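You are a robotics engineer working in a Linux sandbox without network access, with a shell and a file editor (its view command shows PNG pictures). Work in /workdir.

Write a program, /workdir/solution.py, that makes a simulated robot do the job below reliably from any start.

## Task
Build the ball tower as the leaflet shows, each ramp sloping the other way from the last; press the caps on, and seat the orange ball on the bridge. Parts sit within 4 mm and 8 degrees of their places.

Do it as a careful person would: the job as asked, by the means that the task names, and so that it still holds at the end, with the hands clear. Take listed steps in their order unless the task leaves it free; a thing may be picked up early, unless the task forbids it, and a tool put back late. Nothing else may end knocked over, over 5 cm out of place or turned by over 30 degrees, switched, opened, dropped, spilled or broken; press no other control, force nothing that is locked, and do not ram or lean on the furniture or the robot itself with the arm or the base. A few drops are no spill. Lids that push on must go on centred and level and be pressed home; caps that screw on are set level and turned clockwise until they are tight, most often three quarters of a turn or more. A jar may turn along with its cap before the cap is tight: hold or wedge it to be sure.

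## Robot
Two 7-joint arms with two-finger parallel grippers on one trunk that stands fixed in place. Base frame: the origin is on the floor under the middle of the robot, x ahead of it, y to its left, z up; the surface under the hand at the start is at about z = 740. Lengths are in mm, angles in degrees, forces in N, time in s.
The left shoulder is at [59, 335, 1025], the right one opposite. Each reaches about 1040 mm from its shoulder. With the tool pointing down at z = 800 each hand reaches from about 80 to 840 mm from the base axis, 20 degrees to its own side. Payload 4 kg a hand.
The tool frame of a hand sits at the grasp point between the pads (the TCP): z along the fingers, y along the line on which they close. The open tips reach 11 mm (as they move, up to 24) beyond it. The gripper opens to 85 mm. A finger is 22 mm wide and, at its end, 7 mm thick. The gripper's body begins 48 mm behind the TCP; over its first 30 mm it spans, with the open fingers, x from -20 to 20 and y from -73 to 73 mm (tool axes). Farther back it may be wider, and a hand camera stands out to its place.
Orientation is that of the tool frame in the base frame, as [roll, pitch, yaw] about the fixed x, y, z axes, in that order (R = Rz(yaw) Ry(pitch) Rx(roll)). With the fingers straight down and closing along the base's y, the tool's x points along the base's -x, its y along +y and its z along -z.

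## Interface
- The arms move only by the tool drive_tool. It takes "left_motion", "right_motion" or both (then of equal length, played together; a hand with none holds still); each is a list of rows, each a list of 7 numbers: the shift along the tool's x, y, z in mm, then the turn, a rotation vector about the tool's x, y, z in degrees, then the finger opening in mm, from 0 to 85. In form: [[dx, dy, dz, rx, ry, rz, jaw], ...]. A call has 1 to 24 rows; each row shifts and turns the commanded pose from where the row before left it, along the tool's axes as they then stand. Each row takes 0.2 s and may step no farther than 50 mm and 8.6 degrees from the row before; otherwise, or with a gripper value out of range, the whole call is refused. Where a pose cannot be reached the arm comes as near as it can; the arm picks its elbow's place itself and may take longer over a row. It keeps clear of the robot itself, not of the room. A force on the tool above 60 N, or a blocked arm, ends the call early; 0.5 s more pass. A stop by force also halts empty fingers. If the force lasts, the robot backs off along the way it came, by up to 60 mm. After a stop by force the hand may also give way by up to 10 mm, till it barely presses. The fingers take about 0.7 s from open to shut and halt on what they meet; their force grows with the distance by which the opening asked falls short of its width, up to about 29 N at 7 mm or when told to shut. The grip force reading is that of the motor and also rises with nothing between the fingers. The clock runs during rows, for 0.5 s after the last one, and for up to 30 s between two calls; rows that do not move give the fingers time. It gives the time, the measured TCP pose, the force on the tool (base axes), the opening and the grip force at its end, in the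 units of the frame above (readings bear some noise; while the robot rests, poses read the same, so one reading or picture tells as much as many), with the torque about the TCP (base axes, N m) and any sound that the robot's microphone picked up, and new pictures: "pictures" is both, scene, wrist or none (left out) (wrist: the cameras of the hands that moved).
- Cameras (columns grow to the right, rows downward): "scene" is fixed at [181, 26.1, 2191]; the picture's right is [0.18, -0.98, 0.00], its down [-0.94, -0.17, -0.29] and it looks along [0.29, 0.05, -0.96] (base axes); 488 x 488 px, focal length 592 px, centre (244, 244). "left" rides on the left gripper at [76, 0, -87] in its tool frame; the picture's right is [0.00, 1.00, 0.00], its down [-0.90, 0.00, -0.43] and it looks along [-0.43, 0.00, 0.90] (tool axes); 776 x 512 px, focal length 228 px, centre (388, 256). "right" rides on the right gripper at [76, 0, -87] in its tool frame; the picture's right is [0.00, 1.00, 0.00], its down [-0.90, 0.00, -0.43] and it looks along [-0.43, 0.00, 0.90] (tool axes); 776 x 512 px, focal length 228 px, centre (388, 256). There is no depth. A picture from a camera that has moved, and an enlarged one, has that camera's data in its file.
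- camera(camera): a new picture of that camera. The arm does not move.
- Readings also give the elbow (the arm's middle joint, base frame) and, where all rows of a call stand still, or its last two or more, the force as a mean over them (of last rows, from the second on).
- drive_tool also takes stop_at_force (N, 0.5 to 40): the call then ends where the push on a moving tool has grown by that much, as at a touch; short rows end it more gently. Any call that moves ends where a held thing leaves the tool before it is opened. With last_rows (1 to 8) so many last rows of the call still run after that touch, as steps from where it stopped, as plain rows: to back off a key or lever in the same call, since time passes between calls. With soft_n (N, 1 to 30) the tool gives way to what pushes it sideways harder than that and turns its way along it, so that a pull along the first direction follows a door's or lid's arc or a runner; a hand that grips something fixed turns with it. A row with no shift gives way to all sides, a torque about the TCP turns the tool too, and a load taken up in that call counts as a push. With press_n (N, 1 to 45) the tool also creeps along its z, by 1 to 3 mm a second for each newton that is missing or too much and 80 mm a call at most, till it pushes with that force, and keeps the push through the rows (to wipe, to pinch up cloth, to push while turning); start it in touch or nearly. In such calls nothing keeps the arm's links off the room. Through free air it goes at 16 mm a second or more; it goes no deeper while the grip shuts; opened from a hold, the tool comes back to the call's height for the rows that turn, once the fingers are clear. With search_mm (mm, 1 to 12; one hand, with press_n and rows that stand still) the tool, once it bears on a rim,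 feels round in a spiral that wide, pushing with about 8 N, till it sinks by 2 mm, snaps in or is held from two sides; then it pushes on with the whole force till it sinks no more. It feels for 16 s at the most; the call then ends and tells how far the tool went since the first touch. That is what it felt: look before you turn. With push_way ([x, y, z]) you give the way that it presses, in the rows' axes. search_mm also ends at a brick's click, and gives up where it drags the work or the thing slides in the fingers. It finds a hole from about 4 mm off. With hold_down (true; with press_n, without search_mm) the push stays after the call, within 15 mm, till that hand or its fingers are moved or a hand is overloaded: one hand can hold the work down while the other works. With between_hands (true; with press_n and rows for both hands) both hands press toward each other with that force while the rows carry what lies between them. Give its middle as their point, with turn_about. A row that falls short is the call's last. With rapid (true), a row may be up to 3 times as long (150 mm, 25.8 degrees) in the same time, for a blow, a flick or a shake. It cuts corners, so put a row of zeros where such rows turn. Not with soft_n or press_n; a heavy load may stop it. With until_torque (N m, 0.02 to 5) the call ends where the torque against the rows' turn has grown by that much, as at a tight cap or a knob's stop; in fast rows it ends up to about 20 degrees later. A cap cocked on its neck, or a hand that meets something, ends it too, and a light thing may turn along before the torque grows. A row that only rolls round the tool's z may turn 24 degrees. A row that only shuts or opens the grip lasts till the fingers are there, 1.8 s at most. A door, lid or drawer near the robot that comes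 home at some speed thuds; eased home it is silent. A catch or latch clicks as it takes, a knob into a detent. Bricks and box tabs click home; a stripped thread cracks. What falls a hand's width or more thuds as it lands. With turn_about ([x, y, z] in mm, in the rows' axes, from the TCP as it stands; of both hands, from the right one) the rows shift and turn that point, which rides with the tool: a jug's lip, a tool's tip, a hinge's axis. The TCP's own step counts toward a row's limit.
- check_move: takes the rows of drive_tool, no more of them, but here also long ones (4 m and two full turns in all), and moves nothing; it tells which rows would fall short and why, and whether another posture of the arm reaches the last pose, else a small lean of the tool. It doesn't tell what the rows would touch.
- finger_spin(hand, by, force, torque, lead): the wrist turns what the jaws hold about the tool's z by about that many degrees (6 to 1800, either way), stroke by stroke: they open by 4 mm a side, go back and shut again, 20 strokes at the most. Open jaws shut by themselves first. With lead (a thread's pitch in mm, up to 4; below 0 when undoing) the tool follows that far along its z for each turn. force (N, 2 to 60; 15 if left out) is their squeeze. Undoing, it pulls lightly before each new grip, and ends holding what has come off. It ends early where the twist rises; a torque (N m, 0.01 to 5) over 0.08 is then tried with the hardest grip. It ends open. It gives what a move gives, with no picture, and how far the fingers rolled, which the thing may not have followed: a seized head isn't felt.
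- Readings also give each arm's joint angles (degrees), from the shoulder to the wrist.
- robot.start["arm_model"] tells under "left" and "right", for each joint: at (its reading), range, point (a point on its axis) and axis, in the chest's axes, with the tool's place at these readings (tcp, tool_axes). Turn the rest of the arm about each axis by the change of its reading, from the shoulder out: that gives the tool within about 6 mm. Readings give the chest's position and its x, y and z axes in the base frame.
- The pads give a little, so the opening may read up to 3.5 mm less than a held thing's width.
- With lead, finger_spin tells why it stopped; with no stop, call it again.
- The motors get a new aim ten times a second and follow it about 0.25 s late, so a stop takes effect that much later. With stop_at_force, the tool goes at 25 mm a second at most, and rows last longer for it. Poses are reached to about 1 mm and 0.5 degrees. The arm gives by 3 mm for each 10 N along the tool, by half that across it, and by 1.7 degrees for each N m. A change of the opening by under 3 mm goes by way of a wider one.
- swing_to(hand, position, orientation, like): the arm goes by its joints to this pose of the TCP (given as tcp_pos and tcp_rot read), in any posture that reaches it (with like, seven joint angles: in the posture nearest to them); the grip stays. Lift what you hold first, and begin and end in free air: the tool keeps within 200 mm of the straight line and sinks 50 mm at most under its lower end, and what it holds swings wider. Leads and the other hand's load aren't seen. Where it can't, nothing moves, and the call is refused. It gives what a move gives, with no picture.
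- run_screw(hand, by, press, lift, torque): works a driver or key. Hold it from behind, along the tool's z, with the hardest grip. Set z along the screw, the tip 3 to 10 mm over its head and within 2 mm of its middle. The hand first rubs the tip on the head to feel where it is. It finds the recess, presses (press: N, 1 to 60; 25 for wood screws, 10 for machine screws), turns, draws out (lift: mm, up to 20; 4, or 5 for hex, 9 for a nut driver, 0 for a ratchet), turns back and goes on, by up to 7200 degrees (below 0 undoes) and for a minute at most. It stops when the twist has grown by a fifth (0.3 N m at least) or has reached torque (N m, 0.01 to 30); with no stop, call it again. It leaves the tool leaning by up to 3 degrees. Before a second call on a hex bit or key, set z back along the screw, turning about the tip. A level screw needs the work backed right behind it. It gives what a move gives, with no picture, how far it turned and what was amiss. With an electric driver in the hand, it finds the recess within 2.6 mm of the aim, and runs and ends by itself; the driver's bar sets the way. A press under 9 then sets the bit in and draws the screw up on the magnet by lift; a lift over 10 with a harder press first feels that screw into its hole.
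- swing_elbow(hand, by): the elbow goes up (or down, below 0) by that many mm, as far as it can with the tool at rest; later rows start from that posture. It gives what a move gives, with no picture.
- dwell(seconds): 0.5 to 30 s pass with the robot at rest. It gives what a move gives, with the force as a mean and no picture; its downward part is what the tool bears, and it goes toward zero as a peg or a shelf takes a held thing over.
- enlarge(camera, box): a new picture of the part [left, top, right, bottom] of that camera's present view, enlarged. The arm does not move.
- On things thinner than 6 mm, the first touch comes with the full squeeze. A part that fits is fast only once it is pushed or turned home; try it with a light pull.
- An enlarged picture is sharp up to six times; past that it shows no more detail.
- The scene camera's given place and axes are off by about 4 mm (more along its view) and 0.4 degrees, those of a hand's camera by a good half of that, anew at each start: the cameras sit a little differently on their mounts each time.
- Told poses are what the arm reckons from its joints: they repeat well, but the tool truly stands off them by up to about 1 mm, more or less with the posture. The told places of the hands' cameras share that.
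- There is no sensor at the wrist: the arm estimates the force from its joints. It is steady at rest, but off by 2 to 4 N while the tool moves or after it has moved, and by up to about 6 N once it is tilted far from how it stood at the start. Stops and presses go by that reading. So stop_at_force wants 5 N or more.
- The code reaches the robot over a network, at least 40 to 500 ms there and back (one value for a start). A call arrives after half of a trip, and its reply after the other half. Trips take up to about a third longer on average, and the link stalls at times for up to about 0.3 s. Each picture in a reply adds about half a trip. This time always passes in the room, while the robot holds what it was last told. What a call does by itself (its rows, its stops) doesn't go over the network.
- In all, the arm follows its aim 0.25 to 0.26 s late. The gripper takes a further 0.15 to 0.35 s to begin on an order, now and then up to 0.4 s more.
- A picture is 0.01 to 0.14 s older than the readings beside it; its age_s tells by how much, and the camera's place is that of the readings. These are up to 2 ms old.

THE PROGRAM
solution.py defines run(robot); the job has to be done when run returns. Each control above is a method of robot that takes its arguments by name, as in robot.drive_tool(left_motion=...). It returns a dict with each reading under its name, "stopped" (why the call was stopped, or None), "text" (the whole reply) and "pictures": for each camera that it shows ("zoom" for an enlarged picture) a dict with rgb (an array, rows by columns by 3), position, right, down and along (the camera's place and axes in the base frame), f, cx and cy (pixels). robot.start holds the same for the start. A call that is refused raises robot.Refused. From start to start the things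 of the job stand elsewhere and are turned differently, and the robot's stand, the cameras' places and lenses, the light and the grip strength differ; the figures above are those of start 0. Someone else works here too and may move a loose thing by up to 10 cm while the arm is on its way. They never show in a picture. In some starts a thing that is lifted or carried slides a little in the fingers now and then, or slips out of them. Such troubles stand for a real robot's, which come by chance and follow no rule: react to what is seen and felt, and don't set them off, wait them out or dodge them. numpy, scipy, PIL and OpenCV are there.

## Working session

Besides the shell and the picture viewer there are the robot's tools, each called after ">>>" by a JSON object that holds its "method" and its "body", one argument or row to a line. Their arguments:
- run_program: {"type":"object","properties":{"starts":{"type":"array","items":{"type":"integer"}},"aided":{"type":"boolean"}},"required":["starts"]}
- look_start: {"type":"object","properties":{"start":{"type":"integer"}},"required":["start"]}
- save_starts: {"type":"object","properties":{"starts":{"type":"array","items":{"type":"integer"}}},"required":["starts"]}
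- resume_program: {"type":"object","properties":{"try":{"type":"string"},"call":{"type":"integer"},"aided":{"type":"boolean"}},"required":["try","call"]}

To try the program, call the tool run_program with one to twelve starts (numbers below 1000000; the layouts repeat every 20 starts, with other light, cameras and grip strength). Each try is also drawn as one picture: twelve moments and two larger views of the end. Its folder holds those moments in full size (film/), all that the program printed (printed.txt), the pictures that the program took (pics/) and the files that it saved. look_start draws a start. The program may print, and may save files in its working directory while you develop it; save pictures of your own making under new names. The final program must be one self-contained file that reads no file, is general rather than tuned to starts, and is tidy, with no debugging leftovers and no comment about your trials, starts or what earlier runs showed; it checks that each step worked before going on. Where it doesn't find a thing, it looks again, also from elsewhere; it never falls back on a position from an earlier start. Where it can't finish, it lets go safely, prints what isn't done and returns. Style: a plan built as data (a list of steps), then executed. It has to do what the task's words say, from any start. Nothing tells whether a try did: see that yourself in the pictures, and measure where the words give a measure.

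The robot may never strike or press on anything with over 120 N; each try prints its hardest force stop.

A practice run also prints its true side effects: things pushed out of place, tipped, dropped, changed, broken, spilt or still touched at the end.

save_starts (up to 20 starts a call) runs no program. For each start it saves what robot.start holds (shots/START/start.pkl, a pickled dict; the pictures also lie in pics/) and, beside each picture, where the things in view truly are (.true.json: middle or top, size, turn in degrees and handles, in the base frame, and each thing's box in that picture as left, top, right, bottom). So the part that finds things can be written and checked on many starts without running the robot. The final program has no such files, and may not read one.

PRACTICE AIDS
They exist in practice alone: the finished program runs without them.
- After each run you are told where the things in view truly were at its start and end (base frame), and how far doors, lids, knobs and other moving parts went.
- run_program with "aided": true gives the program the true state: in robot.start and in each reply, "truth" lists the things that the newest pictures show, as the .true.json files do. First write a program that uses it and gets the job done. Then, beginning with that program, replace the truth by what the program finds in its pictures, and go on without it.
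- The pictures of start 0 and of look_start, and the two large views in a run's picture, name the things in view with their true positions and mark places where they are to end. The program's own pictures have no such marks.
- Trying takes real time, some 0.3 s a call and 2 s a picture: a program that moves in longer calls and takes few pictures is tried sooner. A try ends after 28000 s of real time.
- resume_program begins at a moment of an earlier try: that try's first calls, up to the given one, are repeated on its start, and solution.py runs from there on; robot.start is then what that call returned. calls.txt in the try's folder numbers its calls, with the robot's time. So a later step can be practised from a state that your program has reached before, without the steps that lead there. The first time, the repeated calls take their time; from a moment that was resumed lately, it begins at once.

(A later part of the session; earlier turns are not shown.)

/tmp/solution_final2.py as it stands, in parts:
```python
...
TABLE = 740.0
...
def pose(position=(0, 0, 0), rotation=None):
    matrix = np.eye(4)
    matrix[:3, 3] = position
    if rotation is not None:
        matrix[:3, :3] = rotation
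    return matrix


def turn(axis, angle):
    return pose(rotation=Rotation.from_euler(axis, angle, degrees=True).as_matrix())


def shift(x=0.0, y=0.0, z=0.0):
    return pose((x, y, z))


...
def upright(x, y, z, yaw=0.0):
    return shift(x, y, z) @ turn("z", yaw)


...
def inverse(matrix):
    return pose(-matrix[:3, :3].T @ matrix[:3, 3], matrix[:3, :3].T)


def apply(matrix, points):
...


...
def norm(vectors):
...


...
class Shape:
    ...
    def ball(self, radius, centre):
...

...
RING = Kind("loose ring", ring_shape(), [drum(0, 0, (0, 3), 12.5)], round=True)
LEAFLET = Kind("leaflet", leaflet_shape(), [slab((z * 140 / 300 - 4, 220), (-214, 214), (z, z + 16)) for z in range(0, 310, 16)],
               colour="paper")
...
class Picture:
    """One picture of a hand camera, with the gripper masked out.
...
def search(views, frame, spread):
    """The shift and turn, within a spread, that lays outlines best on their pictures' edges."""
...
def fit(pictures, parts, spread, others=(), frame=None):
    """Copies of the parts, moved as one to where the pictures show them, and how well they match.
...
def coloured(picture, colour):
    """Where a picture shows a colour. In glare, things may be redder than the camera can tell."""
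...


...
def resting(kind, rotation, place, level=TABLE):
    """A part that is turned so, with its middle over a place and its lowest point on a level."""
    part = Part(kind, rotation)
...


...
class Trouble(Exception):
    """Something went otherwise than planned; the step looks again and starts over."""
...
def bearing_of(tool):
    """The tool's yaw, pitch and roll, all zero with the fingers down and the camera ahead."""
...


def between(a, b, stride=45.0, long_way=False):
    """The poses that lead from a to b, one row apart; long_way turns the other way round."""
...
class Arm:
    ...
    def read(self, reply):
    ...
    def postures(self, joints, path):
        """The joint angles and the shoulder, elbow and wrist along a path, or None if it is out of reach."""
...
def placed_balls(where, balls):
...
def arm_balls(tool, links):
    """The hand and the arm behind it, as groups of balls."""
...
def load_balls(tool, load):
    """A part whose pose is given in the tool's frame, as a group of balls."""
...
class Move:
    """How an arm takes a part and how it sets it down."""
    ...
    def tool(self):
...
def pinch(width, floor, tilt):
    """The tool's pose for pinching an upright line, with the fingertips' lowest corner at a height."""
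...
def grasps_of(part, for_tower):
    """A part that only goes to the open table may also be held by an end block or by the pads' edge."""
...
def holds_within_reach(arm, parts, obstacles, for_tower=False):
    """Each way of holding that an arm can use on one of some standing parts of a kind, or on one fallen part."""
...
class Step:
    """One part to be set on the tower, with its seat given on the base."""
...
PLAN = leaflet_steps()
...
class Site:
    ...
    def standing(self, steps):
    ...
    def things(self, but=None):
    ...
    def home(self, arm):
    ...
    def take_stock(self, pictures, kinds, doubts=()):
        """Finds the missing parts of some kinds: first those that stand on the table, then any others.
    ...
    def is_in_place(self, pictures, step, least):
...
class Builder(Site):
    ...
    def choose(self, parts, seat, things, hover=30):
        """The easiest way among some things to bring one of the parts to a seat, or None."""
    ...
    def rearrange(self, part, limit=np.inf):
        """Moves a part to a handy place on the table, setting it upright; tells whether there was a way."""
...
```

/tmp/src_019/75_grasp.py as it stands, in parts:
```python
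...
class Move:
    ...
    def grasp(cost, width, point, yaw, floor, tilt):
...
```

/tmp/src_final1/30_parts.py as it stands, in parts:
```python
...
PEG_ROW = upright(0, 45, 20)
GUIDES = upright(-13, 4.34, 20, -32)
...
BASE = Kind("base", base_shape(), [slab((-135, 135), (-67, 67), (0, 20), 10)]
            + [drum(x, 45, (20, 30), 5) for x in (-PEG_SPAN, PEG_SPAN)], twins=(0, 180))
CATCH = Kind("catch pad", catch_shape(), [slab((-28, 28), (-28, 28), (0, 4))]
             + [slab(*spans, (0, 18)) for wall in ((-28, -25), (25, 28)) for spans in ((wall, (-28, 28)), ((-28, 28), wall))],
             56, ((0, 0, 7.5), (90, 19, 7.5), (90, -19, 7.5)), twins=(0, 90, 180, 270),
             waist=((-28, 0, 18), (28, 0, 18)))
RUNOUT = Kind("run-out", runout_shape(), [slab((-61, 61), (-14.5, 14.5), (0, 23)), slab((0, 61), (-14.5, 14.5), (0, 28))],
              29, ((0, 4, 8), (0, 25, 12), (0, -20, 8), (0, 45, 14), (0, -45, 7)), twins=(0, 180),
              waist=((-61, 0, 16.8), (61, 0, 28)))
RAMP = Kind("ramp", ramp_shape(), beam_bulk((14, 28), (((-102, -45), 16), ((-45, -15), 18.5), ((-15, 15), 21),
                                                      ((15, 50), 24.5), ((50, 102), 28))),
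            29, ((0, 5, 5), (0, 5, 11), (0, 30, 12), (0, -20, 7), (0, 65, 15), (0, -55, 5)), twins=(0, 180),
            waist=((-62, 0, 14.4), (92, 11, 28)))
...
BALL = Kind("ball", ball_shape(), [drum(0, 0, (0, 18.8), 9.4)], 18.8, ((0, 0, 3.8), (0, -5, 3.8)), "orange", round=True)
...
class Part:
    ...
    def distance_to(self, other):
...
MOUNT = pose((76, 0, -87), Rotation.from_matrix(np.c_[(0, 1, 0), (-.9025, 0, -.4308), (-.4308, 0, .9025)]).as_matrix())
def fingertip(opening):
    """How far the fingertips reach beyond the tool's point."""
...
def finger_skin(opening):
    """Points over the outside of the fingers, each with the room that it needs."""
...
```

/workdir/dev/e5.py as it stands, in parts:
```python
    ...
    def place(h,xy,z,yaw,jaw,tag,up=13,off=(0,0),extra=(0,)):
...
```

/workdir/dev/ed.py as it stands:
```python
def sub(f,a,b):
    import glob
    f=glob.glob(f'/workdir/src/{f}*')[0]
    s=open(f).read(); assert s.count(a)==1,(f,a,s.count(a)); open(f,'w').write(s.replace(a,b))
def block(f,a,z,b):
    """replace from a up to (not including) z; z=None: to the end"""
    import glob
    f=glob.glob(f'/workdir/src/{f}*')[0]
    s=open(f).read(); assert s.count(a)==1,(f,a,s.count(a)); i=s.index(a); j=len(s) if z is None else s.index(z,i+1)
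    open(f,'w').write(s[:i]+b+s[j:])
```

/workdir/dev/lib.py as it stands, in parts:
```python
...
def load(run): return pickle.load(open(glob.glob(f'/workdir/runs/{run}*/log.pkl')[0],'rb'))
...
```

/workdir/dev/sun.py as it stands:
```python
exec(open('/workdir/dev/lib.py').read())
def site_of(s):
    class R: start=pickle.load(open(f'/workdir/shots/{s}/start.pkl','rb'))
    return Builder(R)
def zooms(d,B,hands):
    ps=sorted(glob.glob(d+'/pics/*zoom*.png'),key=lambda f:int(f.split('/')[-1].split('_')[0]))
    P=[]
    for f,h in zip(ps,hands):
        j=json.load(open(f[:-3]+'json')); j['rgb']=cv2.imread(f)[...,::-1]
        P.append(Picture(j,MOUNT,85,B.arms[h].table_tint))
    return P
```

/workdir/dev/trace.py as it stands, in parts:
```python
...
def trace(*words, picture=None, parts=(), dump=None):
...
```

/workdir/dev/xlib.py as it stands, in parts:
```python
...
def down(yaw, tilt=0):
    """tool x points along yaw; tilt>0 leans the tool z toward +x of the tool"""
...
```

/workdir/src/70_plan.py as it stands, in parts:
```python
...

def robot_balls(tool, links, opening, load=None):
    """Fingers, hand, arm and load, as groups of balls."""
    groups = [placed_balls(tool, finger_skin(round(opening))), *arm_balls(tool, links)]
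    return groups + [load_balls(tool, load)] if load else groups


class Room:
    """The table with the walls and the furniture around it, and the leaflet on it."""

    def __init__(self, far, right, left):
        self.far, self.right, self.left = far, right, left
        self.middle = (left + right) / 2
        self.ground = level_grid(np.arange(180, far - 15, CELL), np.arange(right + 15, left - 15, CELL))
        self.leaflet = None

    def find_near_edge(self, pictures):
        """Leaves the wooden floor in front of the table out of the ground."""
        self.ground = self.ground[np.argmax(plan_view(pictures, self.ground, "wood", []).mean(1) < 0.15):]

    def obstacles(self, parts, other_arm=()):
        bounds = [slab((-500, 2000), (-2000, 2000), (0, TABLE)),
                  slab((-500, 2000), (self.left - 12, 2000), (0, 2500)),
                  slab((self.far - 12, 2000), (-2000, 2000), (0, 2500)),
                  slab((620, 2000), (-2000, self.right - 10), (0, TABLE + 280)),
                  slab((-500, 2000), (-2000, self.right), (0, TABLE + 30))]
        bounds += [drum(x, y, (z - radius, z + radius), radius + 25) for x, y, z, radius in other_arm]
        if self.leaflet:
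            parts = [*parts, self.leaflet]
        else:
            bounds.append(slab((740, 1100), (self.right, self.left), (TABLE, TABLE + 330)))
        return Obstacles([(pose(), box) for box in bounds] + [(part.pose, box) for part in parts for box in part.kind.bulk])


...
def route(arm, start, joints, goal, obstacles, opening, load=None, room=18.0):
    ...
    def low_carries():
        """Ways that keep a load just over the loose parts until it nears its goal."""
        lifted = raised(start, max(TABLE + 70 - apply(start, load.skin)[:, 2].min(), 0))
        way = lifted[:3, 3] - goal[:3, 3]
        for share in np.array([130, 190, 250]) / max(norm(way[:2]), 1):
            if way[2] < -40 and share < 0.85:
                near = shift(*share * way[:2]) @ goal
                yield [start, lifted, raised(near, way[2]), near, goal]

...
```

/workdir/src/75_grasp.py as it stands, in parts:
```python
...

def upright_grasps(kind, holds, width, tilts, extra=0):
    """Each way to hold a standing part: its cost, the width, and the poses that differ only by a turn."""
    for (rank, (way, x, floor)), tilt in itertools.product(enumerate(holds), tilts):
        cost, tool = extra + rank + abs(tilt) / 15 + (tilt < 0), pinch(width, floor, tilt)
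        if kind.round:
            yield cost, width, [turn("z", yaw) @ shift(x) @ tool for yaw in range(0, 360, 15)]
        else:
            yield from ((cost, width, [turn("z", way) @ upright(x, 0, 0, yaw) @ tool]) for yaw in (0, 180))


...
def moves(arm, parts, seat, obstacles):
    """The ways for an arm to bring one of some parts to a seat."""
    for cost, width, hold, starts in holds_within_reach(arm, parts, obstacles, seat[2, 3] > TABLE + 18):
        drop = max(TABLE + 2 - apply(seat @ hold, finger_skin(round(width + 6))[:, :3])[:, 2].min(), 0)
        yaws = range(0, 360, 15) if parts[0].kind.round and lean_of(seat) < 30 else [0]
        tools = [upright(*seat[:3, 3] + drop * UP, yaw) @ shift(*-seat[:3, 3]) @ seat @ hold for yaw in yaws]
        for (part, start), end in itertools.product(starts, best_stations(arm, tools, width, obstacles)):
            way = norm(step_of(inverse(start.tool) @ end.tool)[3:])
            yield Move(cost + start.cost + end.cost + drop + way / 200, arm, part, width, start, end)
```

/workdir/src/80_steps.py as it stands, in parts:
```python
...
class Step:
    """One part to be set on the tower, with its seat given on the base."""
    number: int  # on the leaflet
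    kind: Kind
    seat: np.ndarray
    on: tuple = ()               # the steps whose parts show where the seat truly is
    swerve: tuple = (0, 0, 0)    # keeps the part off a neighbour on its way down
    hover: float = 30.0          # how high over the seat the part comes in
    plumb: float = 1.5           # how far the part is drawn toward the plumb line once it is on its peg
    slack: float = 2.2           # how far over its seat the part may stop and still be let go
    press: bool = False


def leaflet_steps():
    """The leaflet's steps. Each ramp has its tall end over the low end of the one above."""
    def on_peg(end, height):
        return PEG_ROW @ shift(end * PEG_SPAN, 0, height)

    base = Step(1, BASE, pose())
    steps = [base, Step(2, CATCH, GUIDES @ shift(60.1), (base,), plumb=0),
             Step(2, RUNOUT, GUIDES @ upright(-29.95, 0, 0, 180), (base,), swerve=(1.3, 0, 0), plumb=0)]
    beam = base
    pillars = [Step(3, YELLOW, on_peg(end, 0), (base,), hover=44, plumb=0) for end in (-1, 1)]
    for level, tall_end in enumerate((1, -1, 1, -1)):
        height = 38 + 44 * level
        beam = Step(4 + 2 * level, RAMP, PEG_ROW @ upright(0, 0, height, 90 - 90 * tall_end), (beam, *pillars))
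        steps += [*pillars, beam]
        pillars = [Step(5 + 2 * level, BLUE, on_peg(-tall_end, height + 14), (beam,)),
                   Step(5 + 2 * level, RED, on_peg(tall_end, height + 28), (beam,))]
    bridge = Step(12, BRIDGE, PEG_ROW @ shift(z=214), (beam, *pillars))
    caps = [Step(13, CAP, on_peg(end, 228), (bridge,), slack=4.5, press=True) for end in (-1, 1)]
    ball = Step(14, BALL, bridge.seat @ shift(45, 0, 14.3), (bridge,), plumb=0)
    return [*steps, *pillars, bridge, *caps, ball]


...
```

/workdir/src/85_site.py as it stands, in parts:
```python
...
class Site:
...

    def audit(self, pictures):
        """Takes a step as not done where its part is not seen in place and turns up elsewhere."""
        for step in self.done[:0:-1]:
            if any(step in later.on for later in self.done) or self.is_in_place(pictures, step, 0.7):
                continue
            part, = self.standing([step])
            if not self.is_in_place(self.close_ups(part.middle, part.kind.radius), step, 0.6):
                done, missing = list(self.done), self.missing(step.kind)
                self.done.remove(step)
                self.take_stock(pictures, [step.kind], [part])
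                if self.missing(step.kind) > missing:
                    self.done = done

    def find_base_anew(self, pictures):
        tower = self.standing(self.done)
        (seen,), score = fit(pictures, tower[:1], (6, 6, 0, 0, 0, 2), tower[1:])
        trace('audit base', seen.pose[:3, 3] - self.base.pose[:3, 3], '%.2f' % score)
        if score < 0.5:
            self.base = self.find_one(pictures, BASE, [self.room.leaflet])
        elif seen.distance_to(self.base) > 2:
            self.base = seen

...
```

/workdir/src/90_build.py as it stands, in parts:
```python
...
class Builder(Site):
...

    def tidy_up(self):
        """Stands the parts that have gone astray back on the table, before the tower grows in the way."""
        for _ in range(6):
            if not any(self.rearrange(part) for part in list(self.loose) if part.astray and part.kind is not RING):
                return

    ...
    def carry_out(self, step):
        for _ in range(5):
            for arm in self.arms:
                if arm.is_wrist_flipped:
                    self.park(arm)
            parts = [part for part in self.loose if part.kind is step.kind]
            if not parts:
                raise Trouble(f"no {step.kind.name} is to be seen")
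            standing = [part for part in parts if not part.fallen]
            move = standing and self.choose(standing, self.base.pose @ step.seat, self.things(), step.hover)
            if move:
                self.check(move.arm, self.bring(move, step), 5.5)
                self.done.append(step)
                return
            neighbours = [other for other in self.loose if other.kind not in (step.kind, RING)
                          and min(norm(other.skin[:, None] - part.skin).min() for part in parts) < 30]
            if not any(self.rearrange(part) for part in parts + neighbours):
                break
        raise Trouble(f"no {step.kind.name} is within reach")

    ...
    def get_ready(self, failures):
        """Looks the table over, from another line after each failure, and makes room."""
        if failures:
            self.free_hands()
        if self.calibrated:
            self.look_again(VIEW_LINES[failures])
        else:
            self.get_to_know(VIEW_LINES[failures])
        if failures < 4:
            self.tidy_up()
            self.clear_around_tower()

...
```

View /workdir/v/a.png

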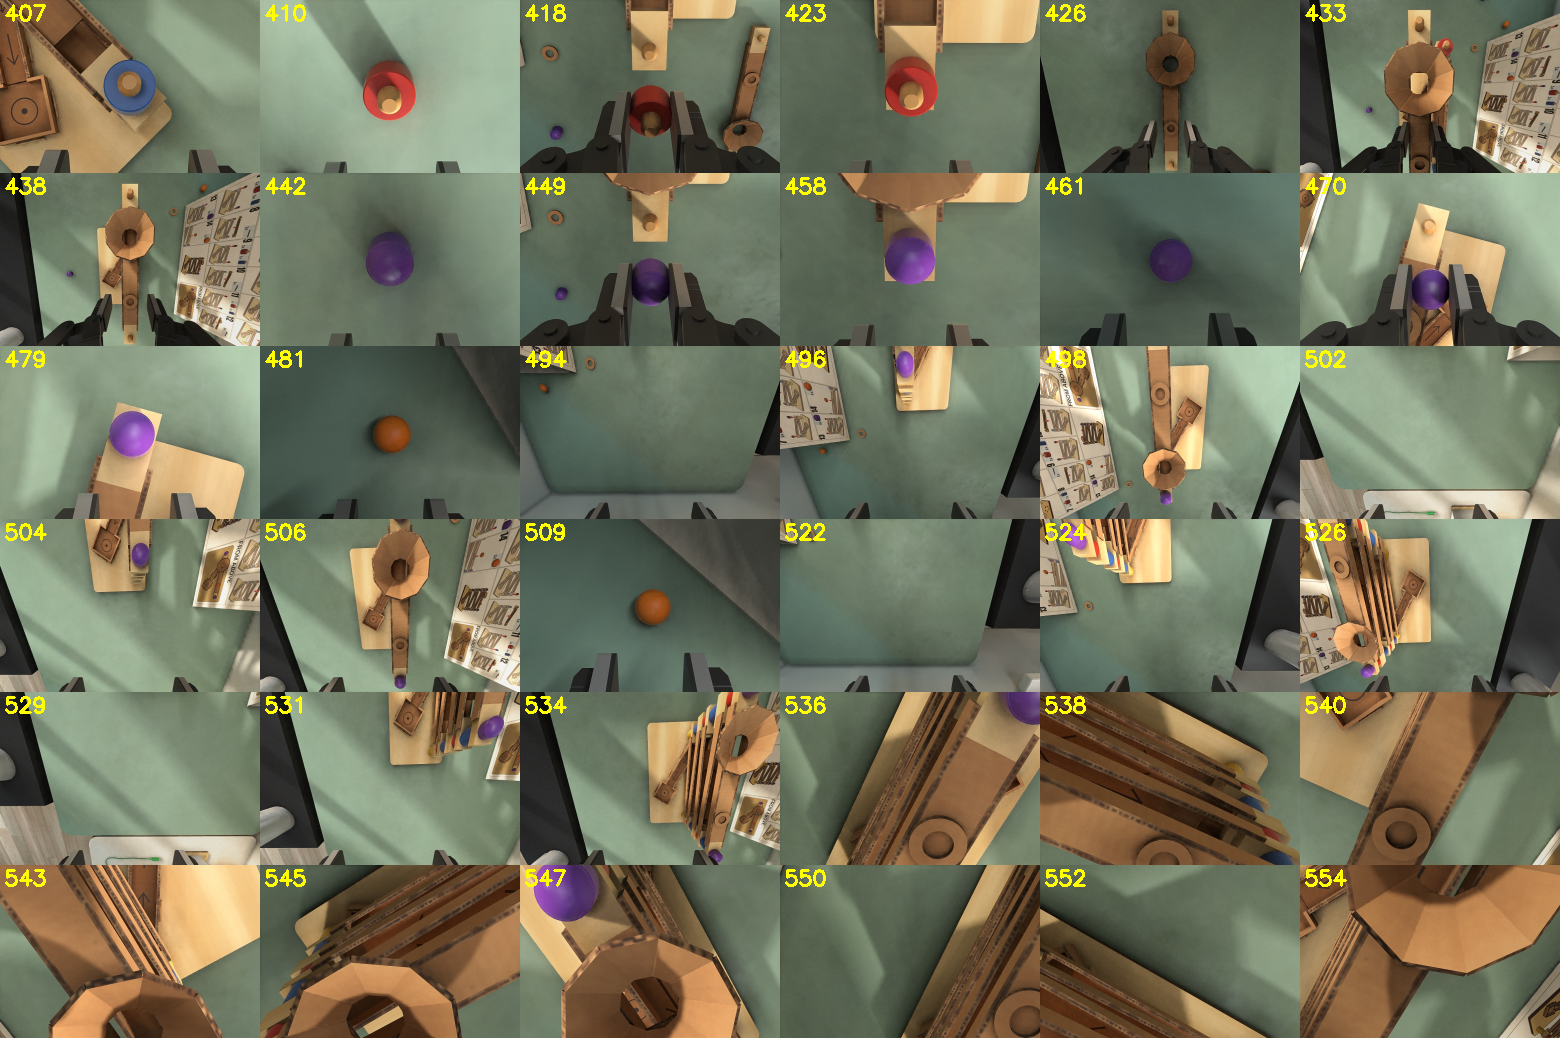

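```bash
cd /workdir && cat > /tmp/b.py <<'E'
exec(open('/workdir/dev/lib.py').read())
d='/workdir/runs/038_start79210/pics/'
def P(n):
    j=json.load(open(f'{d}{n:03d}_zoom.json')); j['rgb']=cv2.imread(f'{d}{n:03d}_zoom.png')[...,::-1]; return Picture(j,MOUNT,30,(-0.14,-0.1))
ps=sorted(int(f.split('/')[-1].split('_')[0]) for f in glob.glob(d+'*zoom.png'))
for n in ps:
    p=P(n); m=np.uint8(coloured(p,'orange')&(p.tint[...,0]>0.7)); k,lab,st,c=cv2.connectedComponentsWithStats(m)
    out=[]
    for i in range(1,k):
        if st[i,4]>40:
            ray=p.camera[:3,:3]@np.r_[(c[i]-p.centre)/p.focal,1]; t=(749-p.camera[2,3])/ray[2]; X=p.camera[:3,3]+t*ray
            if X[0]>600 and X[1]>150: out.append((np.round(X[:2],1).tolist(),int(st[i,4])))
    if out: print(n,out, p.tool[:3,3], bearing_of(p.tool))
E
python3 /tmp/b.py; sed -n 434,470p runs/038_start79210/calls.txt | tr '\n' ';'; python3 dev/zs.py 038_start79210 560 999 6; grep -n "^BALL\|^LEAFLET\|^RING\|^RAMP\|^RUNOUT\|^BRIDGE\|^CAP" -A3 src/30_parts.py
```

```text
5 [([836.7, 282.8], 274)] [ 579.48  432.   1100.72] [-89.8   -0.13  -0.23]
8 [([835.5, 281.8], 135)] [ 579.53  251.23 1100.75] [-89.84  -0.11  -0.24]
10 [([834.2, 280.3], 81)] [ 578.4    62.74 1100.56] [-89.81  -0.1   -0.23]
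47 [([834.3, 281.6], 1113)] [650.43 326.93 818.4 ] [-91.42  -0.15   0.23]
179 [([836.7, 282.7], 276)] [ 580.03  432.24 1101.28] [-89.58  -0.17  -0.08]
181 [([835.5, 282.1], 140)] [ 580.05  252.34 1100.96] [-89.93  -0.11  -0.1 ]
183 [([834.1, 280.4], 81)] [ 578.15   62.91 1100.73] [-89.93  -0.13  -0.1 ]
202 [([613.4, 166.9], 241)] [532.36  55.57 822.77] [-119.92    0.05    0.09]
340 [([908.5, 153.8], 214), ([832.3, 279.3], 91)] [551.6  -11.97 947.1 ] [-88.48  -0.23  -0.06]
433 [([839.0, 279.5], 202)] [ 551.85  -10.06 1034.24] [ 91.95 -14.73  -0.  ]
438 [([838.2, 279.6], 191)] [ 589.68  -37.67 1052.8 ] [ 91.94 -14.99  -0.1 ]
481 [([835.2, 277.9], 7690)] [793.72 303.96 821.49] [-29.73 -29.66  -0.03]
494 [([886.0, 265.4], 264)] [ 580.23  432.47 1102.19] [-90.07  -0.08  -0.11]
496 [([883.9, 265.3], 141)] [ 579.92  252.09 1101.68] [-89.93   0.06  -0.12]
509 [([884.4, 260.7], 5955)] [842.52 306.29 819.62] [-44.77 -44.8   -0.02]
534 [([681.8, 178.6], 58)] [ 469.78  -50.05 1100.03] [89.99  0.1  -0.13]
561 [([986.4, 256.7], 54)] [ 638.24  429.05 1101.59] [-90.03  -0.23   0.07]
582 [([761.3, 216.0], 52)] [ 379.41   62.17 1101.3 ] [-90.02  -0.15   0.12]
592 [([655.4, 150.8], 124)] [ 572.74   28.86 1081.29] [-120.86   -0.16    0.22]
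434 972.3 s enlarge;435 979.5 s drive_tool;436 979.6 s enlarge;437 981.0 s drive_tool;438 983.8 s drive_tool;439 985.1 s drive_tool;440 986.1 s drive_tool;441 987.2 s drive_tool;442 988.2 s drive_tool;443 989.5 s drive_tool;444 990.7 s drive_tool;445 991.6 s drive_tool;446 992.9 s drive_tool;447 996.1 s drive_tool;448 999.5 s drive_tool;449 999.5 s enlarge;450 1001.6 s drive_tool;451 1001.6 s enlarge;452 1003.6 s drive_tool;453 1003.7 s enlarge;454 1007.1 s drive_tool;455 1010.5 s drive_tool;456 1010.5 s enlarge;457 1012.5 s drive_tool;458 1012.6 s enlarge;459 1014.6 s drive_tool;460 1014.6 s enlarge;461 1023.8 s drive_tool;462 1028.8 s drive_tool;463 1028.8 s enlarge;464 1030.5 s drive_tool;465 1033.2 s drive_tool;466 1034.6 s drive_tool;467 1035.5 s drive_tool;468 1036.7 s drive_tool;469 1037.6 s drive_tool;470 1039.0 s drive_tool;210:RUNOUT = Kind("run-out", runout_shape(), [slab((-61, 61), (-14.5, 14.5), (0, 23)), slab((0, 61), (-14.5, 14.5), (0, 28))],
211-              29, ((0, 4, 8), (0, 25, 12), (0, -20, 8), (0, 45, 14), (0, -45, 7)), twins=(0, 180),
212-              waist=((-61, 0, 16.8), (61, 0, 28)))
213:RAMP = Kind("ramp", ramp_shape(), beam_bulk((14, 28), (((-102, -45), 16), ((-45, -15), 18.5), ((-15, 15), 21),
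214-                                                      ((15, 50), 24.5), ((50, 102), 28))),
215-            29, ((0, 5, 5), (0, 5, 11), (0, 30, 12), (0, -20, 7), (0, 65, 15), (0, -55, 5)), twins=(0, 180),
216-            waist=((-62, 0, 14.4), (92, 11, 28)))
217:BRIDGE = Kind("bridge", bridge_shape(), beam_bulk((14, 14), (((-102, 102), 14),))
218-              + [drum(-58, 0, (14, 33), 36), drum(45, 0, (14, 17), 12.5)],
219-              29, ((0, 0, 3), (0, 18, 3), (0, 45, 3)), twins=(0, 180), waist=((-102, 0, 14), (102, 0, 14)))
220-YELLOW = pillar("yellow", 38, ((0, 0, 14), (0, 0, 24)))
--
223:CAP = Kind("cap", cap_shape(), [drum(0, 0, (0, 20.5), 10.5)], 21, ((0, 0, 2.5),), "purple", round=True)
224:BALL = Kind("ball", ball_shape(), [drum(0, 0, (0, 18.8), 9.4)], 18.8, ((0, 0, 3.8), (0, -5, 3.8)), "orange", round=True)
225:RING = Kind("loose ring", ring_shape(), [drum(0, 0, (0, 3), 12.5)], round=True)
226:LEAFLET = Kind("leaflet", leaflet_shape(), [slab((z * 140 / 300 - 4, 220), (-214, 214), (z, z + 16)) for z in range(0, 310, 16)],
227-               colour="paper")
228-KIT = {BRIDGE: 1, RAMP: 4, RUNOUT: 1, CATCH: 1, BLUE: 4, RED: 4, YELLOW: 2, CAP: 2, BALL: 1, RING: 1}
229-
```

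View /workdir/v/a.png

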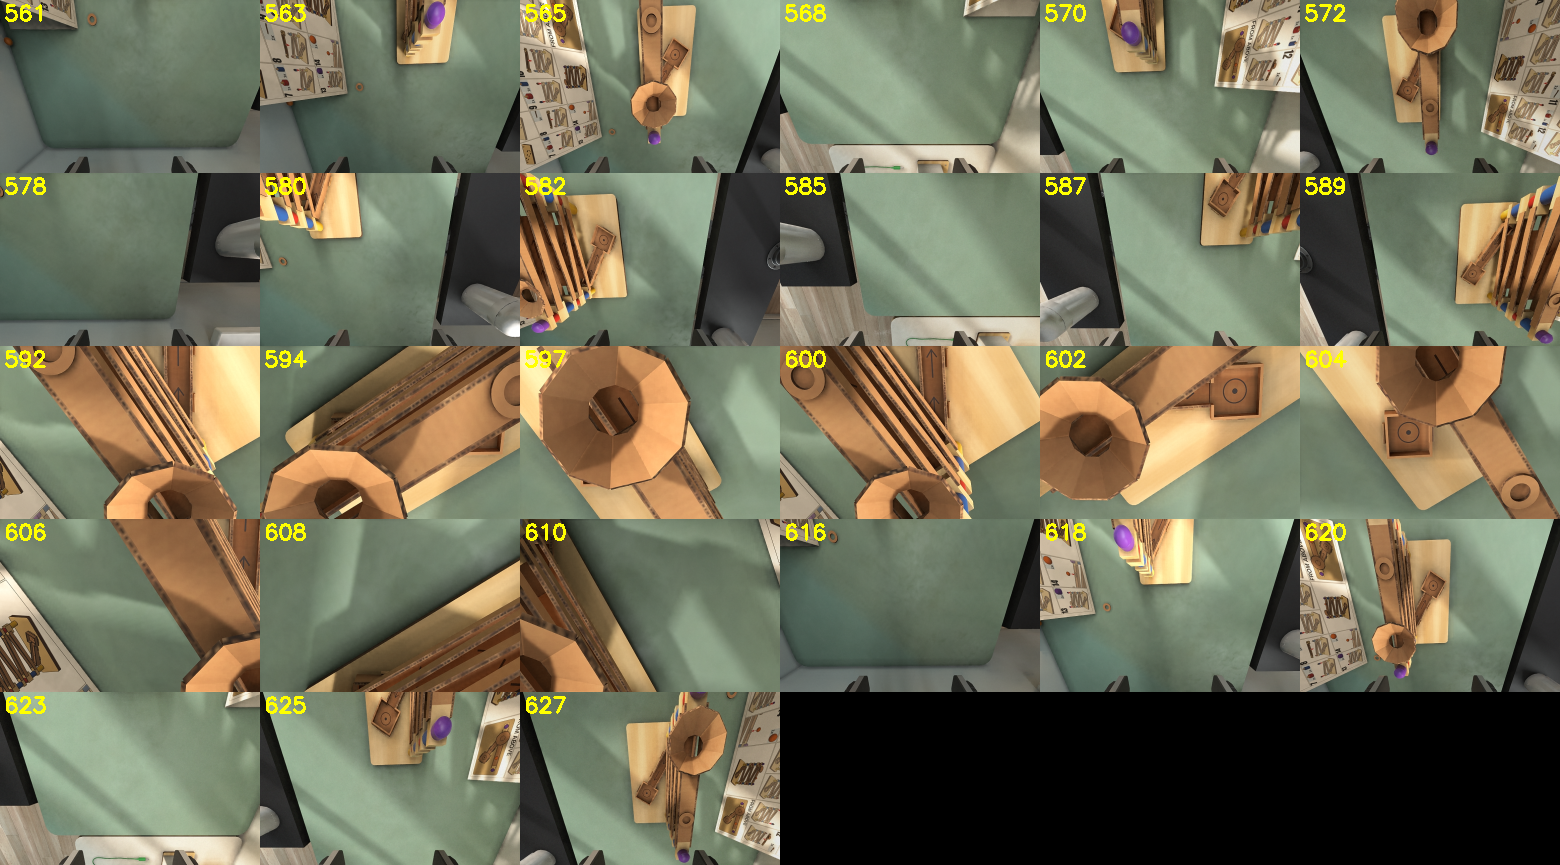

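```bash
cd /workdir && python3 - <<'E'
import glob,re,numpy as np
np.set_printoptions(precision=2,suppress=True,linewidth=200)
A={};H=[];Bl=[]
for f in sorted(glob.glob('runs/*/trace.txt')):
    if int(f[5:8])<15: continue
    kind=None;n=0
    for l in open(f):
        m=re.search(r'STEP (\d+) (.*?) (left|right) ',l)
        if m: kind=m.group(2); step=l
        m=re.search(r'stock \d+ (\d+)',l)
        if m: n=int(m.group(1))
        m=re.search(r'audit 2 (run-out|catch pad) ([\d.]+) \[(.*?)\]',l)
        if m: A.setdefault(m.group(1),[]).append((n,float(m.group(2)),np.abs(np.array(m.group(3).split(),float))[:3].max(),f))
        m=re.search(r' held \[(.*?)\] ([\d.]+)',l)
        if m and kind in('ramp','bridge','run-out'):
            v=np.array(m.group(1).split(),float); H.append((v[2],v[4],float(m.group(2)),kind,f))
        if ' width ' in l and kind=='ball': Bl.append((float(l.split()[-1]),re.findall(r'\[(.*?)\]',step),f))
for k,v in A.items():
    print(k,len(v),'lowest',[(a,b,round(c,1),d[5:-10]) for a,b,c,d in sorted(v,key=lambda r:r[1])[:12]])
print(len(H)); print('slide',[(a,b,k) for a,b,c,k,f in sorted(H)[:14]]); print('tip',[(a,b,k) for a,b,c,k,f in sorted(H,key=lambda r:-abs(r[1]))[:14]])
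import collections
print(collections.Counter((round(float(s[1].split()[1])), ' '.join(s[3].split()[2:]), round(np.hypot(*map(float,s[3].split()[:2]))), w>10) for w,s,f in Bl))
E
sed -n 150,209p src/30_parts.py; sed -n 266,272p src/30_parts.py; cat dev/trace.py; cat dev/drop.py | head -60
```

```text
run-out 194 lowest [(12, 0.41, np.float64(0.4), '020_start169'), (12, 0.49, np.float64(0.3), '020_start169'), (16, 0.51, np.float64(0.6), '021_start171'), (8, 0.53, np.float64(0.8), '021_start173'), (16, 0.55, np.float64(0.9), '021_start171'), (8, 0.56, np.float64(1.0), '021_start173'), (16, 0.62, np.float64(0.9), '021_start171'), (14, 0.68, np.float64(0.7), '020_start166'), (8, 0.68, np.float64(0.8), '023_start186'), (1, 0.69, np.float64(1.1), '018_start167'), (14, 0.69, np.float64(1.9), '020_start162'), (17, 0.69, np.float64(0.5), '021_start171')]
catch pad 200 lowest [(17, 0.4, np.float64(1.0), '021_start171'), (17, 0.42, np.float64(0.6), '021_start171'), (15, 0.66, np.float64(1.2), '020_start163'), (12, 0.67, np.float64(1.1), '020_start163'), (15, 0.67, np.float64(1.0), '020_start163'), (13, 0.67, np.float64(0.7), '020_start169'), (10, 0.68, np.float64(0.9), '020_start163'), (15, 0.68, np.float64(1.0), '020_start163'), (15, 0.69, np.float64(0.8), '020_start163'), (13, 0.71, np.float64(1.2), '020_start169'), (13, 0.72, np.float64(0.6), '020_start169'), (12, 0.73, np.float64(1.0), '020_start169')]
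446
slide [(np.float64(-14.7), np.float64(-20.8), 'ramp'), (np.float64(-11.6), np.float64(-8.7), 'ramp'), (np.float64(-11.2), np.float64(-5.7), 'ramp'), (np.float64(-9.3), np.float64(9.3), 'ramp'), (np.float64(-7.4), np.float64(3.9), 'ramp'), (np.float64(-6.6), np.float64(-1.6), 'bridge'), (np.float64(-6.1), np.float64(-1.3), 'bridge'), (np.float64(-6.0), np.float64(-0.9), 'bridge'), (np.float64(-6.0), np.float64(0.3), 'run-out'), (np.float64(-5.3), np.float64(0.7), 'bridge'), (np.float64(-4.8), np.float64(1.2), 'ramp'), (np.float64(-4.5), np.float64(-6.1), 'ramp'), (np.float64(-4.4), np.float64(1.2), 'ramp'), (np.float64(-4.0), np.float64(-0.5), 'bridge')]
tip [(np.float64(-14.7), np.float64(-20.8), 'ramp'), (np.float64(-9.3), np.float64(9.3), 'ramp'), (np.float64(-11.6), np.float64(-8.7), 'ramp'), (np.float64(-4.5), np.float64(-6.1), 'ramp'), (np.float64(-11.2), np.float64(-5.7), 'ramp'), (np.float64(0.9), np.float64(5.5), 'ramp'), (np.float64(-7.4), np.float64(3.9), 'ramp'), (np.float64(-6.6), np.float64(-1.6), 'bridge'), (np.float64(-6.1), np.float64(-1.3), 'bridge'), (np.float64(-4.8), np.float64(1.2), 'ramp'), (np.float64(-4.4), np.float64(1.2), 'ramp'), (np.float64(-0.4), np.float64(1.0), 'bridge'), (np.float64(-6.0), np.float64(-0.9), 'bridge'), (np.float64(-1.5), np.float64(-0.9), 'ramp')]
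    return np.r_[spans.mean(1), np.ptp(spans, axis=1) / 2, radius]


def drum(x, y, zs, radius):
    return slab((x, x), (y, y), zs, radius)


def beam_bulk(heights, walls):
    ends = [(slab(xs, (-11.5, 11.5), (0, height)), drum(x, 0, (height, height + PEG_HEIGHT), 5))
            for xs, x, height in zip(((-130, -90), (90, 130)), (-PEG_SPAN, PEG_SPAN), heights)]
    return [*ends[0], *ends[1]] + [slab(xs, (-14.5, 14.5), (0, top)) for xs, top in walls]


@dataclass(eq=False)
class Kind:
    """A sort of part: how it looks, what room it takes, and where the fingers may hold it."""
    name: str
    shape: Shape
    bulk: list
    width: float = 0.0
    holds: tuple = ()    # (turn, shift that way, height of the fingertips' lowest corner), best first
    colour: str = "wood"
    twins: tuple = (0,)  # turns after which the part looks much the same
    round: bool = False
    waist: tuple = ()    # (x, bottom, top) of a wooden part's side wall, at two places

    @cached_property
    def height(self):
        return self.shape.vertices[:, 2].max()

    @cached_property
    def middle(self):
        return (self.shape.vertices.min(0) + self.shape.vertices.max(0)) / 2

    @cached_property
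    def radius(self):
        return norm(self.shape.vertices - self.middle).max()

    @cached_property
    def skin(self):
        """Points spread over the outside of the part's bulk."""
        points = []
        for box in self.bulk:
            spans = [np.linspace(c - h, c + h, int(np.ceil(h / 6)) + 1) for c, h in zip(box[:2], box[3:5])]
            rim = circle(box[6], 8 if box[6] else 1)
            points += [corner + rim for corner in corners(*spans, (box[2] - box[5], box[2] + box[5]))]
        return np.vstack(points)


def pillar(colour, height, holds):
    bulk = [drum(0, 0, (0, height), 11.5), drum(0, 0, (height, height + PEG_HEIGHT), 5)]
    return Kind(f"{colour} pillar", pillar_shape(height), bulk, 23, holds, colour, round=True)


BASE = Kind("base", base_shape(), [slab((-135, 135), (-67, 67), (0, 20), 10)]
            + [drum(x, 45, (20, 30), 5) for x in (-PEG_SPAN, PEG_SPAN)], twins=(0, 180))
CATCH = Kind("catch pad", catch_shape(), [slab((-28, 28), (-28, 28), (0, 4))]
             + [slab(*spans, (0, 18)) for wall in ((-28, -25), (25, 28)) for spans in ((wall, (-28, 28)), ((-28, 28), wall))],
             56, ((0, 0, 7.5), (90, 19, 7.5), (90, -19, 7.5)), twins=(0, 90, 180, 270),
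             waist=((-28, 0, 18), (28, 0, 18)))


def fingertip(opening):
    """How far the fingertips reach beyond the tool's point."""
    return 11 + np.sqrt(57.15 ** 2 - (opening / 2 - 5) ** 2) - 43.1




import pickle, time as _time, traceback
np.set_printoptions(precision=1, suppress=True, linewidth=200)
_LOG, _T0, _N = [], _time.time(), [0, 0]
_OUT = open('trace.txt', 'w')
def _plain(x):
    if isinstance(x, Picture): return dict(rgb=x.rgb, tool=x.tool, camera=x.camera, focal=x.focal, centre=x.centre, clear=x.clear, tint0=(x.logs[0, 0, [0, 2]] - x.logs[0, 0, 1] - x.tint[0, 0]))
    if isinstance(x, Part): return (x.kind.name, x.pose)
    if isinstance(x, Step): return PLAN.index(x) if x in PLAN else (x.kind.name, x.seat)
    if isinstance(x, Site): return dict(room=(x.room.far, x.room.right, x.room.left), leaflet=_plain(x.room.leaflet), base=_plain(x.base), loose=_plain(x.loose), done=_plain(x.done), arms=[(a.aim, a.joints, a.mount) for a in x.arms])
    if isinstance(x, (list, tuple)): return [_plain(y) for y in x]
    return x
def trace(*words, picture=None, parts=(), dump=None):
    tag = ''
    if dump is not None: pickle.dump(_plain(dump), open('d%03d.pkl' % _N[1], 'wb'))
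    if picture is not None:
        _N[0] += 1; tag = '[p%d]' % _N[0]
        im = picture.rgb.copy()
        for part in parts:
            o = Outline(picture, [part], [p for p in parts if p is not part]); g = o.gaps(o.pixels) * 1.5 / (0.4 * o.scale).clip(1.5)
            for p, d in zip(o.pixels, g): cv2.circle(im, tuple(int(round(x * 16)) for x in p), 14, (0, 255, 255) if d < 1.5 else (255, 0, 0), -1, cv2.LINE_AA, 4)
        cv2.imwrite('p%03d.jpg' % _N[0], im[..., ::-1])
    print('%4d c%d' % (_time.time() - _T0, _N[1]), *words, tag, file=_OUT, flush=True)
class _Spy:
    def __init__(self, robot): self.robot, self.start, self.Refused = robot, robot.start, robot.Refused
    def __getattr__(self, name):
        def call(**k):
            _N[1] += 1
            r = getattr(self.robot, name)(**k)
            if r.get('stopped') or 'heard' in r['text'] or 'out of reach' in r['text']: trace('  !', name, (r.get('stopped') or '')[:75], r.get('heard'), r['text'][r['text'].find('out of reach'):][:200].replace('\n', ' '))
            _LOG.append((_N[1], r.get('truth') or [], {k: v for k, v in r.items() if 'tcp' in k or 'width' in k or 'joint' in k or k == 'time'}))
            return r
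        return call
_run = run
def run(robot):
    try: _run(_Spy(robot))
    except Exception: print(traceback.format_exc()[-150:]); trace(traceback.format_exc())
    pickle.dump(_LOG, open('truth.pkl', 'wb'))

# practice harness: lets go of some parts on the way, to exercise the recovery
_RNG = [None]; _DROPS = set(); _NOW = [None]
_bring, _move = Builder.bring, Arm.move
def _bring2(self, move, step):
    if _RNG[0] is None:
        _RNG[0] = np.random.default_rng(int(self.base.pose[0, 3] * 1000) % 100000)
        _DROPS.update(DROP_CHOICE(_RNG[0]))
        trace('DROPS', sorted(_DROPS))
    _NOW[0] = PLAN.index(step) if step in PLAN else None
    return _bring(self, move, step)
def _move2(self, path):
    if _NOW[0] in _DROPS and self.is_holding and len(path) > 4:
        _DROPS.discard(_NOW[0])
        k = _RNG[0].integers(1, len(path) - 1)
        poses = [self.aim] + path[:min(k + 2, 24)]
        rows = [[*map(float, step_of(inverse(a) @ b)), 0.0 if i < len(poses) - 4 else self.width + 8] for i, (a, b) in enumerate(zip(poses, poses[1:]))]
        self.read(self.robot.drive_tool(**{f"{self.hand}_motion": rows})); self.aim = self.tool.copy()
        trace('DROP', PLAN[_NOW[0]].kind.name, self.tool[:3, 3], k, len(path))
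        self.grip(self.width + 4); self.grip(0)
        raise Trouble('harness drop')
    return _move(self, path)
Builder.bring, Arm.move = _bring2, _move2
def DROP_CHOICE(rng):
    return [int(rng.choice([5, 8, 11, 14])), int(rng.choice([1, 2, 17, 17, 3, 4, 6, 7, 9, 10])), int(rng.choice([12, 13, 15, 16, 18, 18, 19, 19]))]Traceback (most recent call last):
  File "<stdin>", line 22, in <module>
    self.update(iterable, **kwds)
    ~~~~~~~~~~~^^^^^^^^^^^^^^^^^^
    _count_elements(self, iterable)
    ~~~~~~~~~~~~~~~^^^^^^^^^^^^^^^^
  File "<stdin>", line 22, in <genexpr>
IndexError: list index out of range
```

```bash
cd /workdir && sed -n 229,264p src/30_parts.py; cp -r src /tmp/src_final2; python3 - <<'E'
exec(open('/workdir/dev/ed.py').read())
# ball
sub('30','18.8, ((0, 0, 3.8), (0, -5, 3.8)), "orange", round=True)','18.8, ((0, 1, 2), (0, 2, 3.8), (0, -5, 2)),\n            "orange", round=True)')
sub('75','''        cost, tool = extra + rank + abs(tilt) / 15 + (tilt < 0), pinch(width, floor, tilt)
        if kind.round:
''','''        cost, tool = extra + rank + abs(tilt) / 15 + (tilt < 0), pinch(width, floor, tilt)
        if kind is BALL and not has_inside(shift(x) @ tool, width, kind.middle):
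            continue
        if kind.round:
''')
sub('75','''def upright_grasps(''','''def has_inside(tool, width, point):
    """Whether a point is well inside the pads' edges, as a ball's middle must be lest it be squeezed out."""
    across, _, along = apply(inverse(tool), point)
    return min(11 - abs(across), fingertip(width) - along) > 3.9


def upright_grasps(''')
sub('75','''    for cost, width, hold, starts in holds_within_reach(arm, parts, obstacles, seat[2, 3] > TABLE + 18):
        drop = max(TABLE + 2 - apply(seat @ hold, finger_skin(round(width + 6))[:, :3])[:, 2].min(), 0)
''','''    for_tower = seat[2, 3] > TABLE + 18
    floor = seat[2, 3] + 4 if for_tower and parts[0].kind is BALL else TABLE + 2  # the ball's seat has a rim
    for cost, width, hold, starts in holds_within_reach(arm, parts, obstacles, for_tower):
        drop = max(floor - apply(seat @ hold, finger_skin(round(width + 6))[:, :3])[:, 2].min(), 0)
''')
sub('75','yield Move(cost + start.cost + end.cost + drop + way / 200,','yield Move(cost + start.cost + end.cost + drop / (1 + 3 * for_tower) + way / 200,')
# sag
block('70','def robot_balls(','class Room:','''def dipping(tool, load):
    """Like load_balls, for a part that has tipped in the fingers with any of its ends down."""
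    balls = load_balls(tool, load)
    return balls - np.outer(0.17 * norm(balls[:, :2] - tool[:2, 3]), (0, 0, 1, 0))


def robot_balls(tool, links, opening, load=None):
    """Fingers, hand, arm and load, as groups of balls."""
    groups = [placed_balls(tool, finger_skin(round(opening))), *arm_balls(tool, links)]
    return groups + [np.vstack([load_balls(tool, load), dipping(tool, load)])] if load else groups


''')
sub('70','max(TABLE + 70 - apply(start, load.skin)[:, 2].min(), 0)','max(TABLE + 68 - dipping(start, load)[:, 2].min(), 0)')
# inspection
sub('80','''    swerve: tuple''','''    over: tuple = ()             # the steps whose parts end up out of reach under this one
    swerve: tuple''')
sub('80','''    steps = [base, Step(2, CATCH, GUIDES @ shift(60.1), (base,), plumb=0),
             Step(2, RUNOUT, GUIDES @ upright(-29.95, 0, 0, 180), (base,), swerve=(1.3, 0, 0), plumb=0)]
    beam = base
''','''    foot = (Step(2, CATCH, GUIDES @ shift(60.1), (base,), plumb=0),
            Step(2, RUNOUT, GUIDES @ upright(-29.95, 0, 0, 180), (base,), swerve=(1.3, 0, 0), plumb=0))
    steps, beam = [base, *foot], base
''')
sub('80','''        beam = Step(4 + 2 * level, RAMP, PEG_ROW @ upright(0, 0, height, 90 - 90 * tall_end), (beam, *pillars))
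''','''        seat = PEG_ROW @ upright(0, 0, height, 90 - 90 * tall_end)
        beam = Step(4 + 2 * level, RAMP, seat, (beam, *pillars), over=() if level else foot)
''')
sub('80','PEG_ROW @ shift(z=214), (beam, *pillars))','PEG_ROW @ shift(z=214), (beam, *pillars), over=foot)')
block('85','    def audit(self','    def find_base_anew','''    def inspect(self, steps):
        """Makes sure that the parts of some steps have not been knocked out of place."""
        points = np.vstack([part.skin for part in self.standing(steps)])
        close_ups = self.close_ups(points.mean(0), norm(points - points.mean(0)).max())
        for step in steps:
            if not self.is_in_place(close_ups, step, 0.6):
                raise Trouble(f"the {step.kind.name} is no longer seen in its place")

    def audit(self, pictures):
        """Takes a step as not done where its part is clearly gone, or is hard to see and turns up elsewhere."""
        for step in self.done[:0:-1]:
            if any(step in later.on for later in self.done) or self.is_in_place(pictures, step, 0.7):
                continue
            part, = self.standing([step])
            close_ups = self.close_ups(part.middle, part.kind.radius)
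            if not self.is_in_place(close_ups, step, 0.6):
                done, missing = list(self.done), self.missing(step.kind)
                may_be_there = self.is_in_place(close_ups or pictures, step, 0.45)
                self.done.remove(step)
                self.take_stock(pictures, [step.kind], [part])
                if may_be_there and self.missing(step.kind) > missing:
                    self.done = done

''')
sub('90','''                self.done.append(step)
                return
''','''                self.done.append(step)
                if step.over:
                    self.inspect(step.over)
                return
''')
sub('90','''    def tidy_up(self):''','''    def uncover(self):
        """Takes the tower down as far as it stands over a part that is out of place, unless a cap is on."""
        while (any(below not in self.done for step in self.done for below in step.over)
               and not any(step.press for step in self.done)):
            part, = self.standing([self.done.pop()])
            self.loose.append(part)
            if not self.rearrange(part):
                raise Trouble(f"the {part.kind.name} cannot be taken off")

    def tidy_up(self):''')
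sub('90','''        if failures < 4:
            self.tidy_up()''','''        if failures < 4:
            self.uncover()
            self.tidy_up()''')
E
cat > /tmp/c.py <<'E'
exec(open('/workdir/dev/lib.py').read())
DEBUG=True
for cost,w,g in grasps_of(Part(BALL,upright(500,0,740)),False):
    a,_,b=apply(inverse(g[0]),BALL.middle); print(round(cost,1),round(bearing_of(g[0])[1]),'%.1f %.1f'%(11-abs(a),fingertip(w)-b), 'low %.1f'%apply(g[0],finger_skin(25)[:,:3])[:,2].min())
d='/workdir/runs/038_start61200/pics/'
def P(n,d=d):
    j=json.load(open(f'{d}{n:03d}_zoom.json')); j['rgb']=cv2.imread(f'{d}{n:03d}_zoom.png')[...,::-1]; return Picture(j,MOUNT,45,(-0.14,-0.1))
base=Part(BASE,upright(557,115,740,-90))
for n in (158,206):
    p=P(n); T=[Part(s.kind,base.pose@s.seat) for s in PLAN[:3 if n<200 else 6]]
    T,sc=fit([p],T[:2]+T[3:],(5,5,3,1,1,2)); b=T[0]; T=[Part(s.kind,b.pose@s.seat) for s in PLAN[:3 if n<200 else 6]]
    for k in (1,2):
        (seen,),score=fit([p],[T[k]],(4,4,2,1,1,2),T[:k]+T[k+1:]); print(n,T[k].kind.name,round(sc,2),round(score,2),round(seen.distance_to(T[k]),1))
E
python3 /tmp/c.py
```

```text
@dataclass(eq=False)
class Part:
    kind: Kind
    pose: np.ndarray
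    doubtful: bool = False

    @property
    def middle(self):
        return apply(self.pose, self.kind.middle)

    @property
    def skin(self):
        return apply(self.pose, self.kind.skin)

    @property
    def heading(self):
        """The level direction of a wooden part's length, or that in which a round one leans."""
        return yaw_of(self.pose @ turn("z", 90)) - 90 if self.kind.round else yaw_of(self.pose)

    @property
    def fallen(self):
        return lean_of(self.pose) > 30

    @property
    def astray(self):
        """Whether the part does anything but stand on the table."""
        return bool(lean_of(self.pose) > 5 or self.pose[2, 3] > TABLE + 4)

    def distance_to(self, other):
        return norm(self.middle - other.middle) if self.kind.round else norm(self.skin - other.skin).max()


# ---------------------------------------------------------------- the gripper

0.0 0 10.0 7.4 low 2.3
1.0 -15 8.0 5.5 low 2.3
2.0 -30 6.0 5.1 low 2.3
3.0 -45 4.5 5.9 low 2.2
2.0 15 10.0 5.0 low 2.3
1.0 0 9.0 5.6 low 4.1
2.0 -15 6.6 4.0 low 4.1
3.0 -30 4.2 4.0 low 4.1
2.0 0 6.0 7.4 low 2.3
3.0 -15 8.2 4.0 low 2.3
4.0 15 4.2 6.5 low 2.3
2.0 0 4.0 7.4 low 2.3
3.0 0 4.0 7.4 low 2.3
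158 catch pad 0.83 0.97 0.5
158 run-out 0.83 0.83 1.4
206 catch pad 0.85 0.89 0.9
206 run-out 0.85 0.3 5.6
```

```bash
cd /workdir && python3 - <<'E'
exec(open('/workdir/dev/ed.py').read())
sub('75','drop / (1 + 3 * for_tower)','drop * (not for_tower)')
E
cat > /tmp/d.py <<'E'
exec(open('/workdir/dev/sun.py').read())
import os
seen={}
for f in sorted(glob.glob('/workdir/runs/0[12]*/d*.pkl'))+sorted(glob.glob('/workdir/runs/037*/d*.pkl')): pass
for k in range(20):
    T={}
    for s in [s for s in map(int,os.listdir('/workdir/shots')) if s%20==k]:
        for f in glob.glob(f'/workdir/shots/{s}/pics/*.true.json'):
            for t in json.load(open(f))['things']: T.setdefault(t['name'],t)
    if k==0: print(list(T))
    s=300+k; B=site_of(s)
    lf=[t for n,t in T.items() if 'leaflet' in n][0]; ball=[t for n,t in T.items() if 'ball' in n and 'leaf' not in n][0]; b=T['tower base']
    ring=[t for n,t in T.items() if 'ring' in n]
    B.room.leaflet=resting(LEAFLET,turn('z',lf['yaw']+(90 if abs(lf['yaw'])>45 else 0)),np.array(lf['centre']))
    B.base=Part(BASE,upright(*b['centre'][:2],740,b['yaw'])); B.done=PLAN[:-1]
    part=resting(BALL,pose(),np.array(ball['centre'])); B.loose=[part]+[resting(RING,pose(),np.array(r['centre'])) for r in ring]
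    for a in B.arms:
        a.aim=B.home(a); r=a.postures(a.joints,between(a.tool,a.aim)); a.joints=r[-1][0] if r else a.joints
    m=B.choose([part],B.base.pose@PLAN[-1].seat,B.things())
    print(k,ball['centre'],lf['yaw'],B.room.leaflet.pose[:2,3],[r['centre'] for r in ring],None if not m else (m.arm.hand,round(m.cost,1),bearing_of(m.tool)[:2],m.grasp[:3,3],round((m.goal-B.base.pose@PLAN[-1].seat)[2,3],1)))
E
time python3 /tmp/d.py
```

```text
['tower base', 'run-out', 'catch pad', 'yellow pillar', 'tower ramp', 'blue pillar', 'red pillar']Traceback (most recent call last):
  File "/tmp/d.py", line 12, in <module>
    lf=[t for n,t in T.items() if 'leaflet' in n][0]; ball=[t for n,t in T.items() if 'ball' in n and 'leaf' not in n][0]; b=T['tower base']
       ~~~~~~~~~~~~~~~~~~~~~~~~~~~~~~~~~~~~~~~~~~^^^
IndexError: list index out of range

real	0m0.683s
user	0m0.714s
sys	0m0.078s
```

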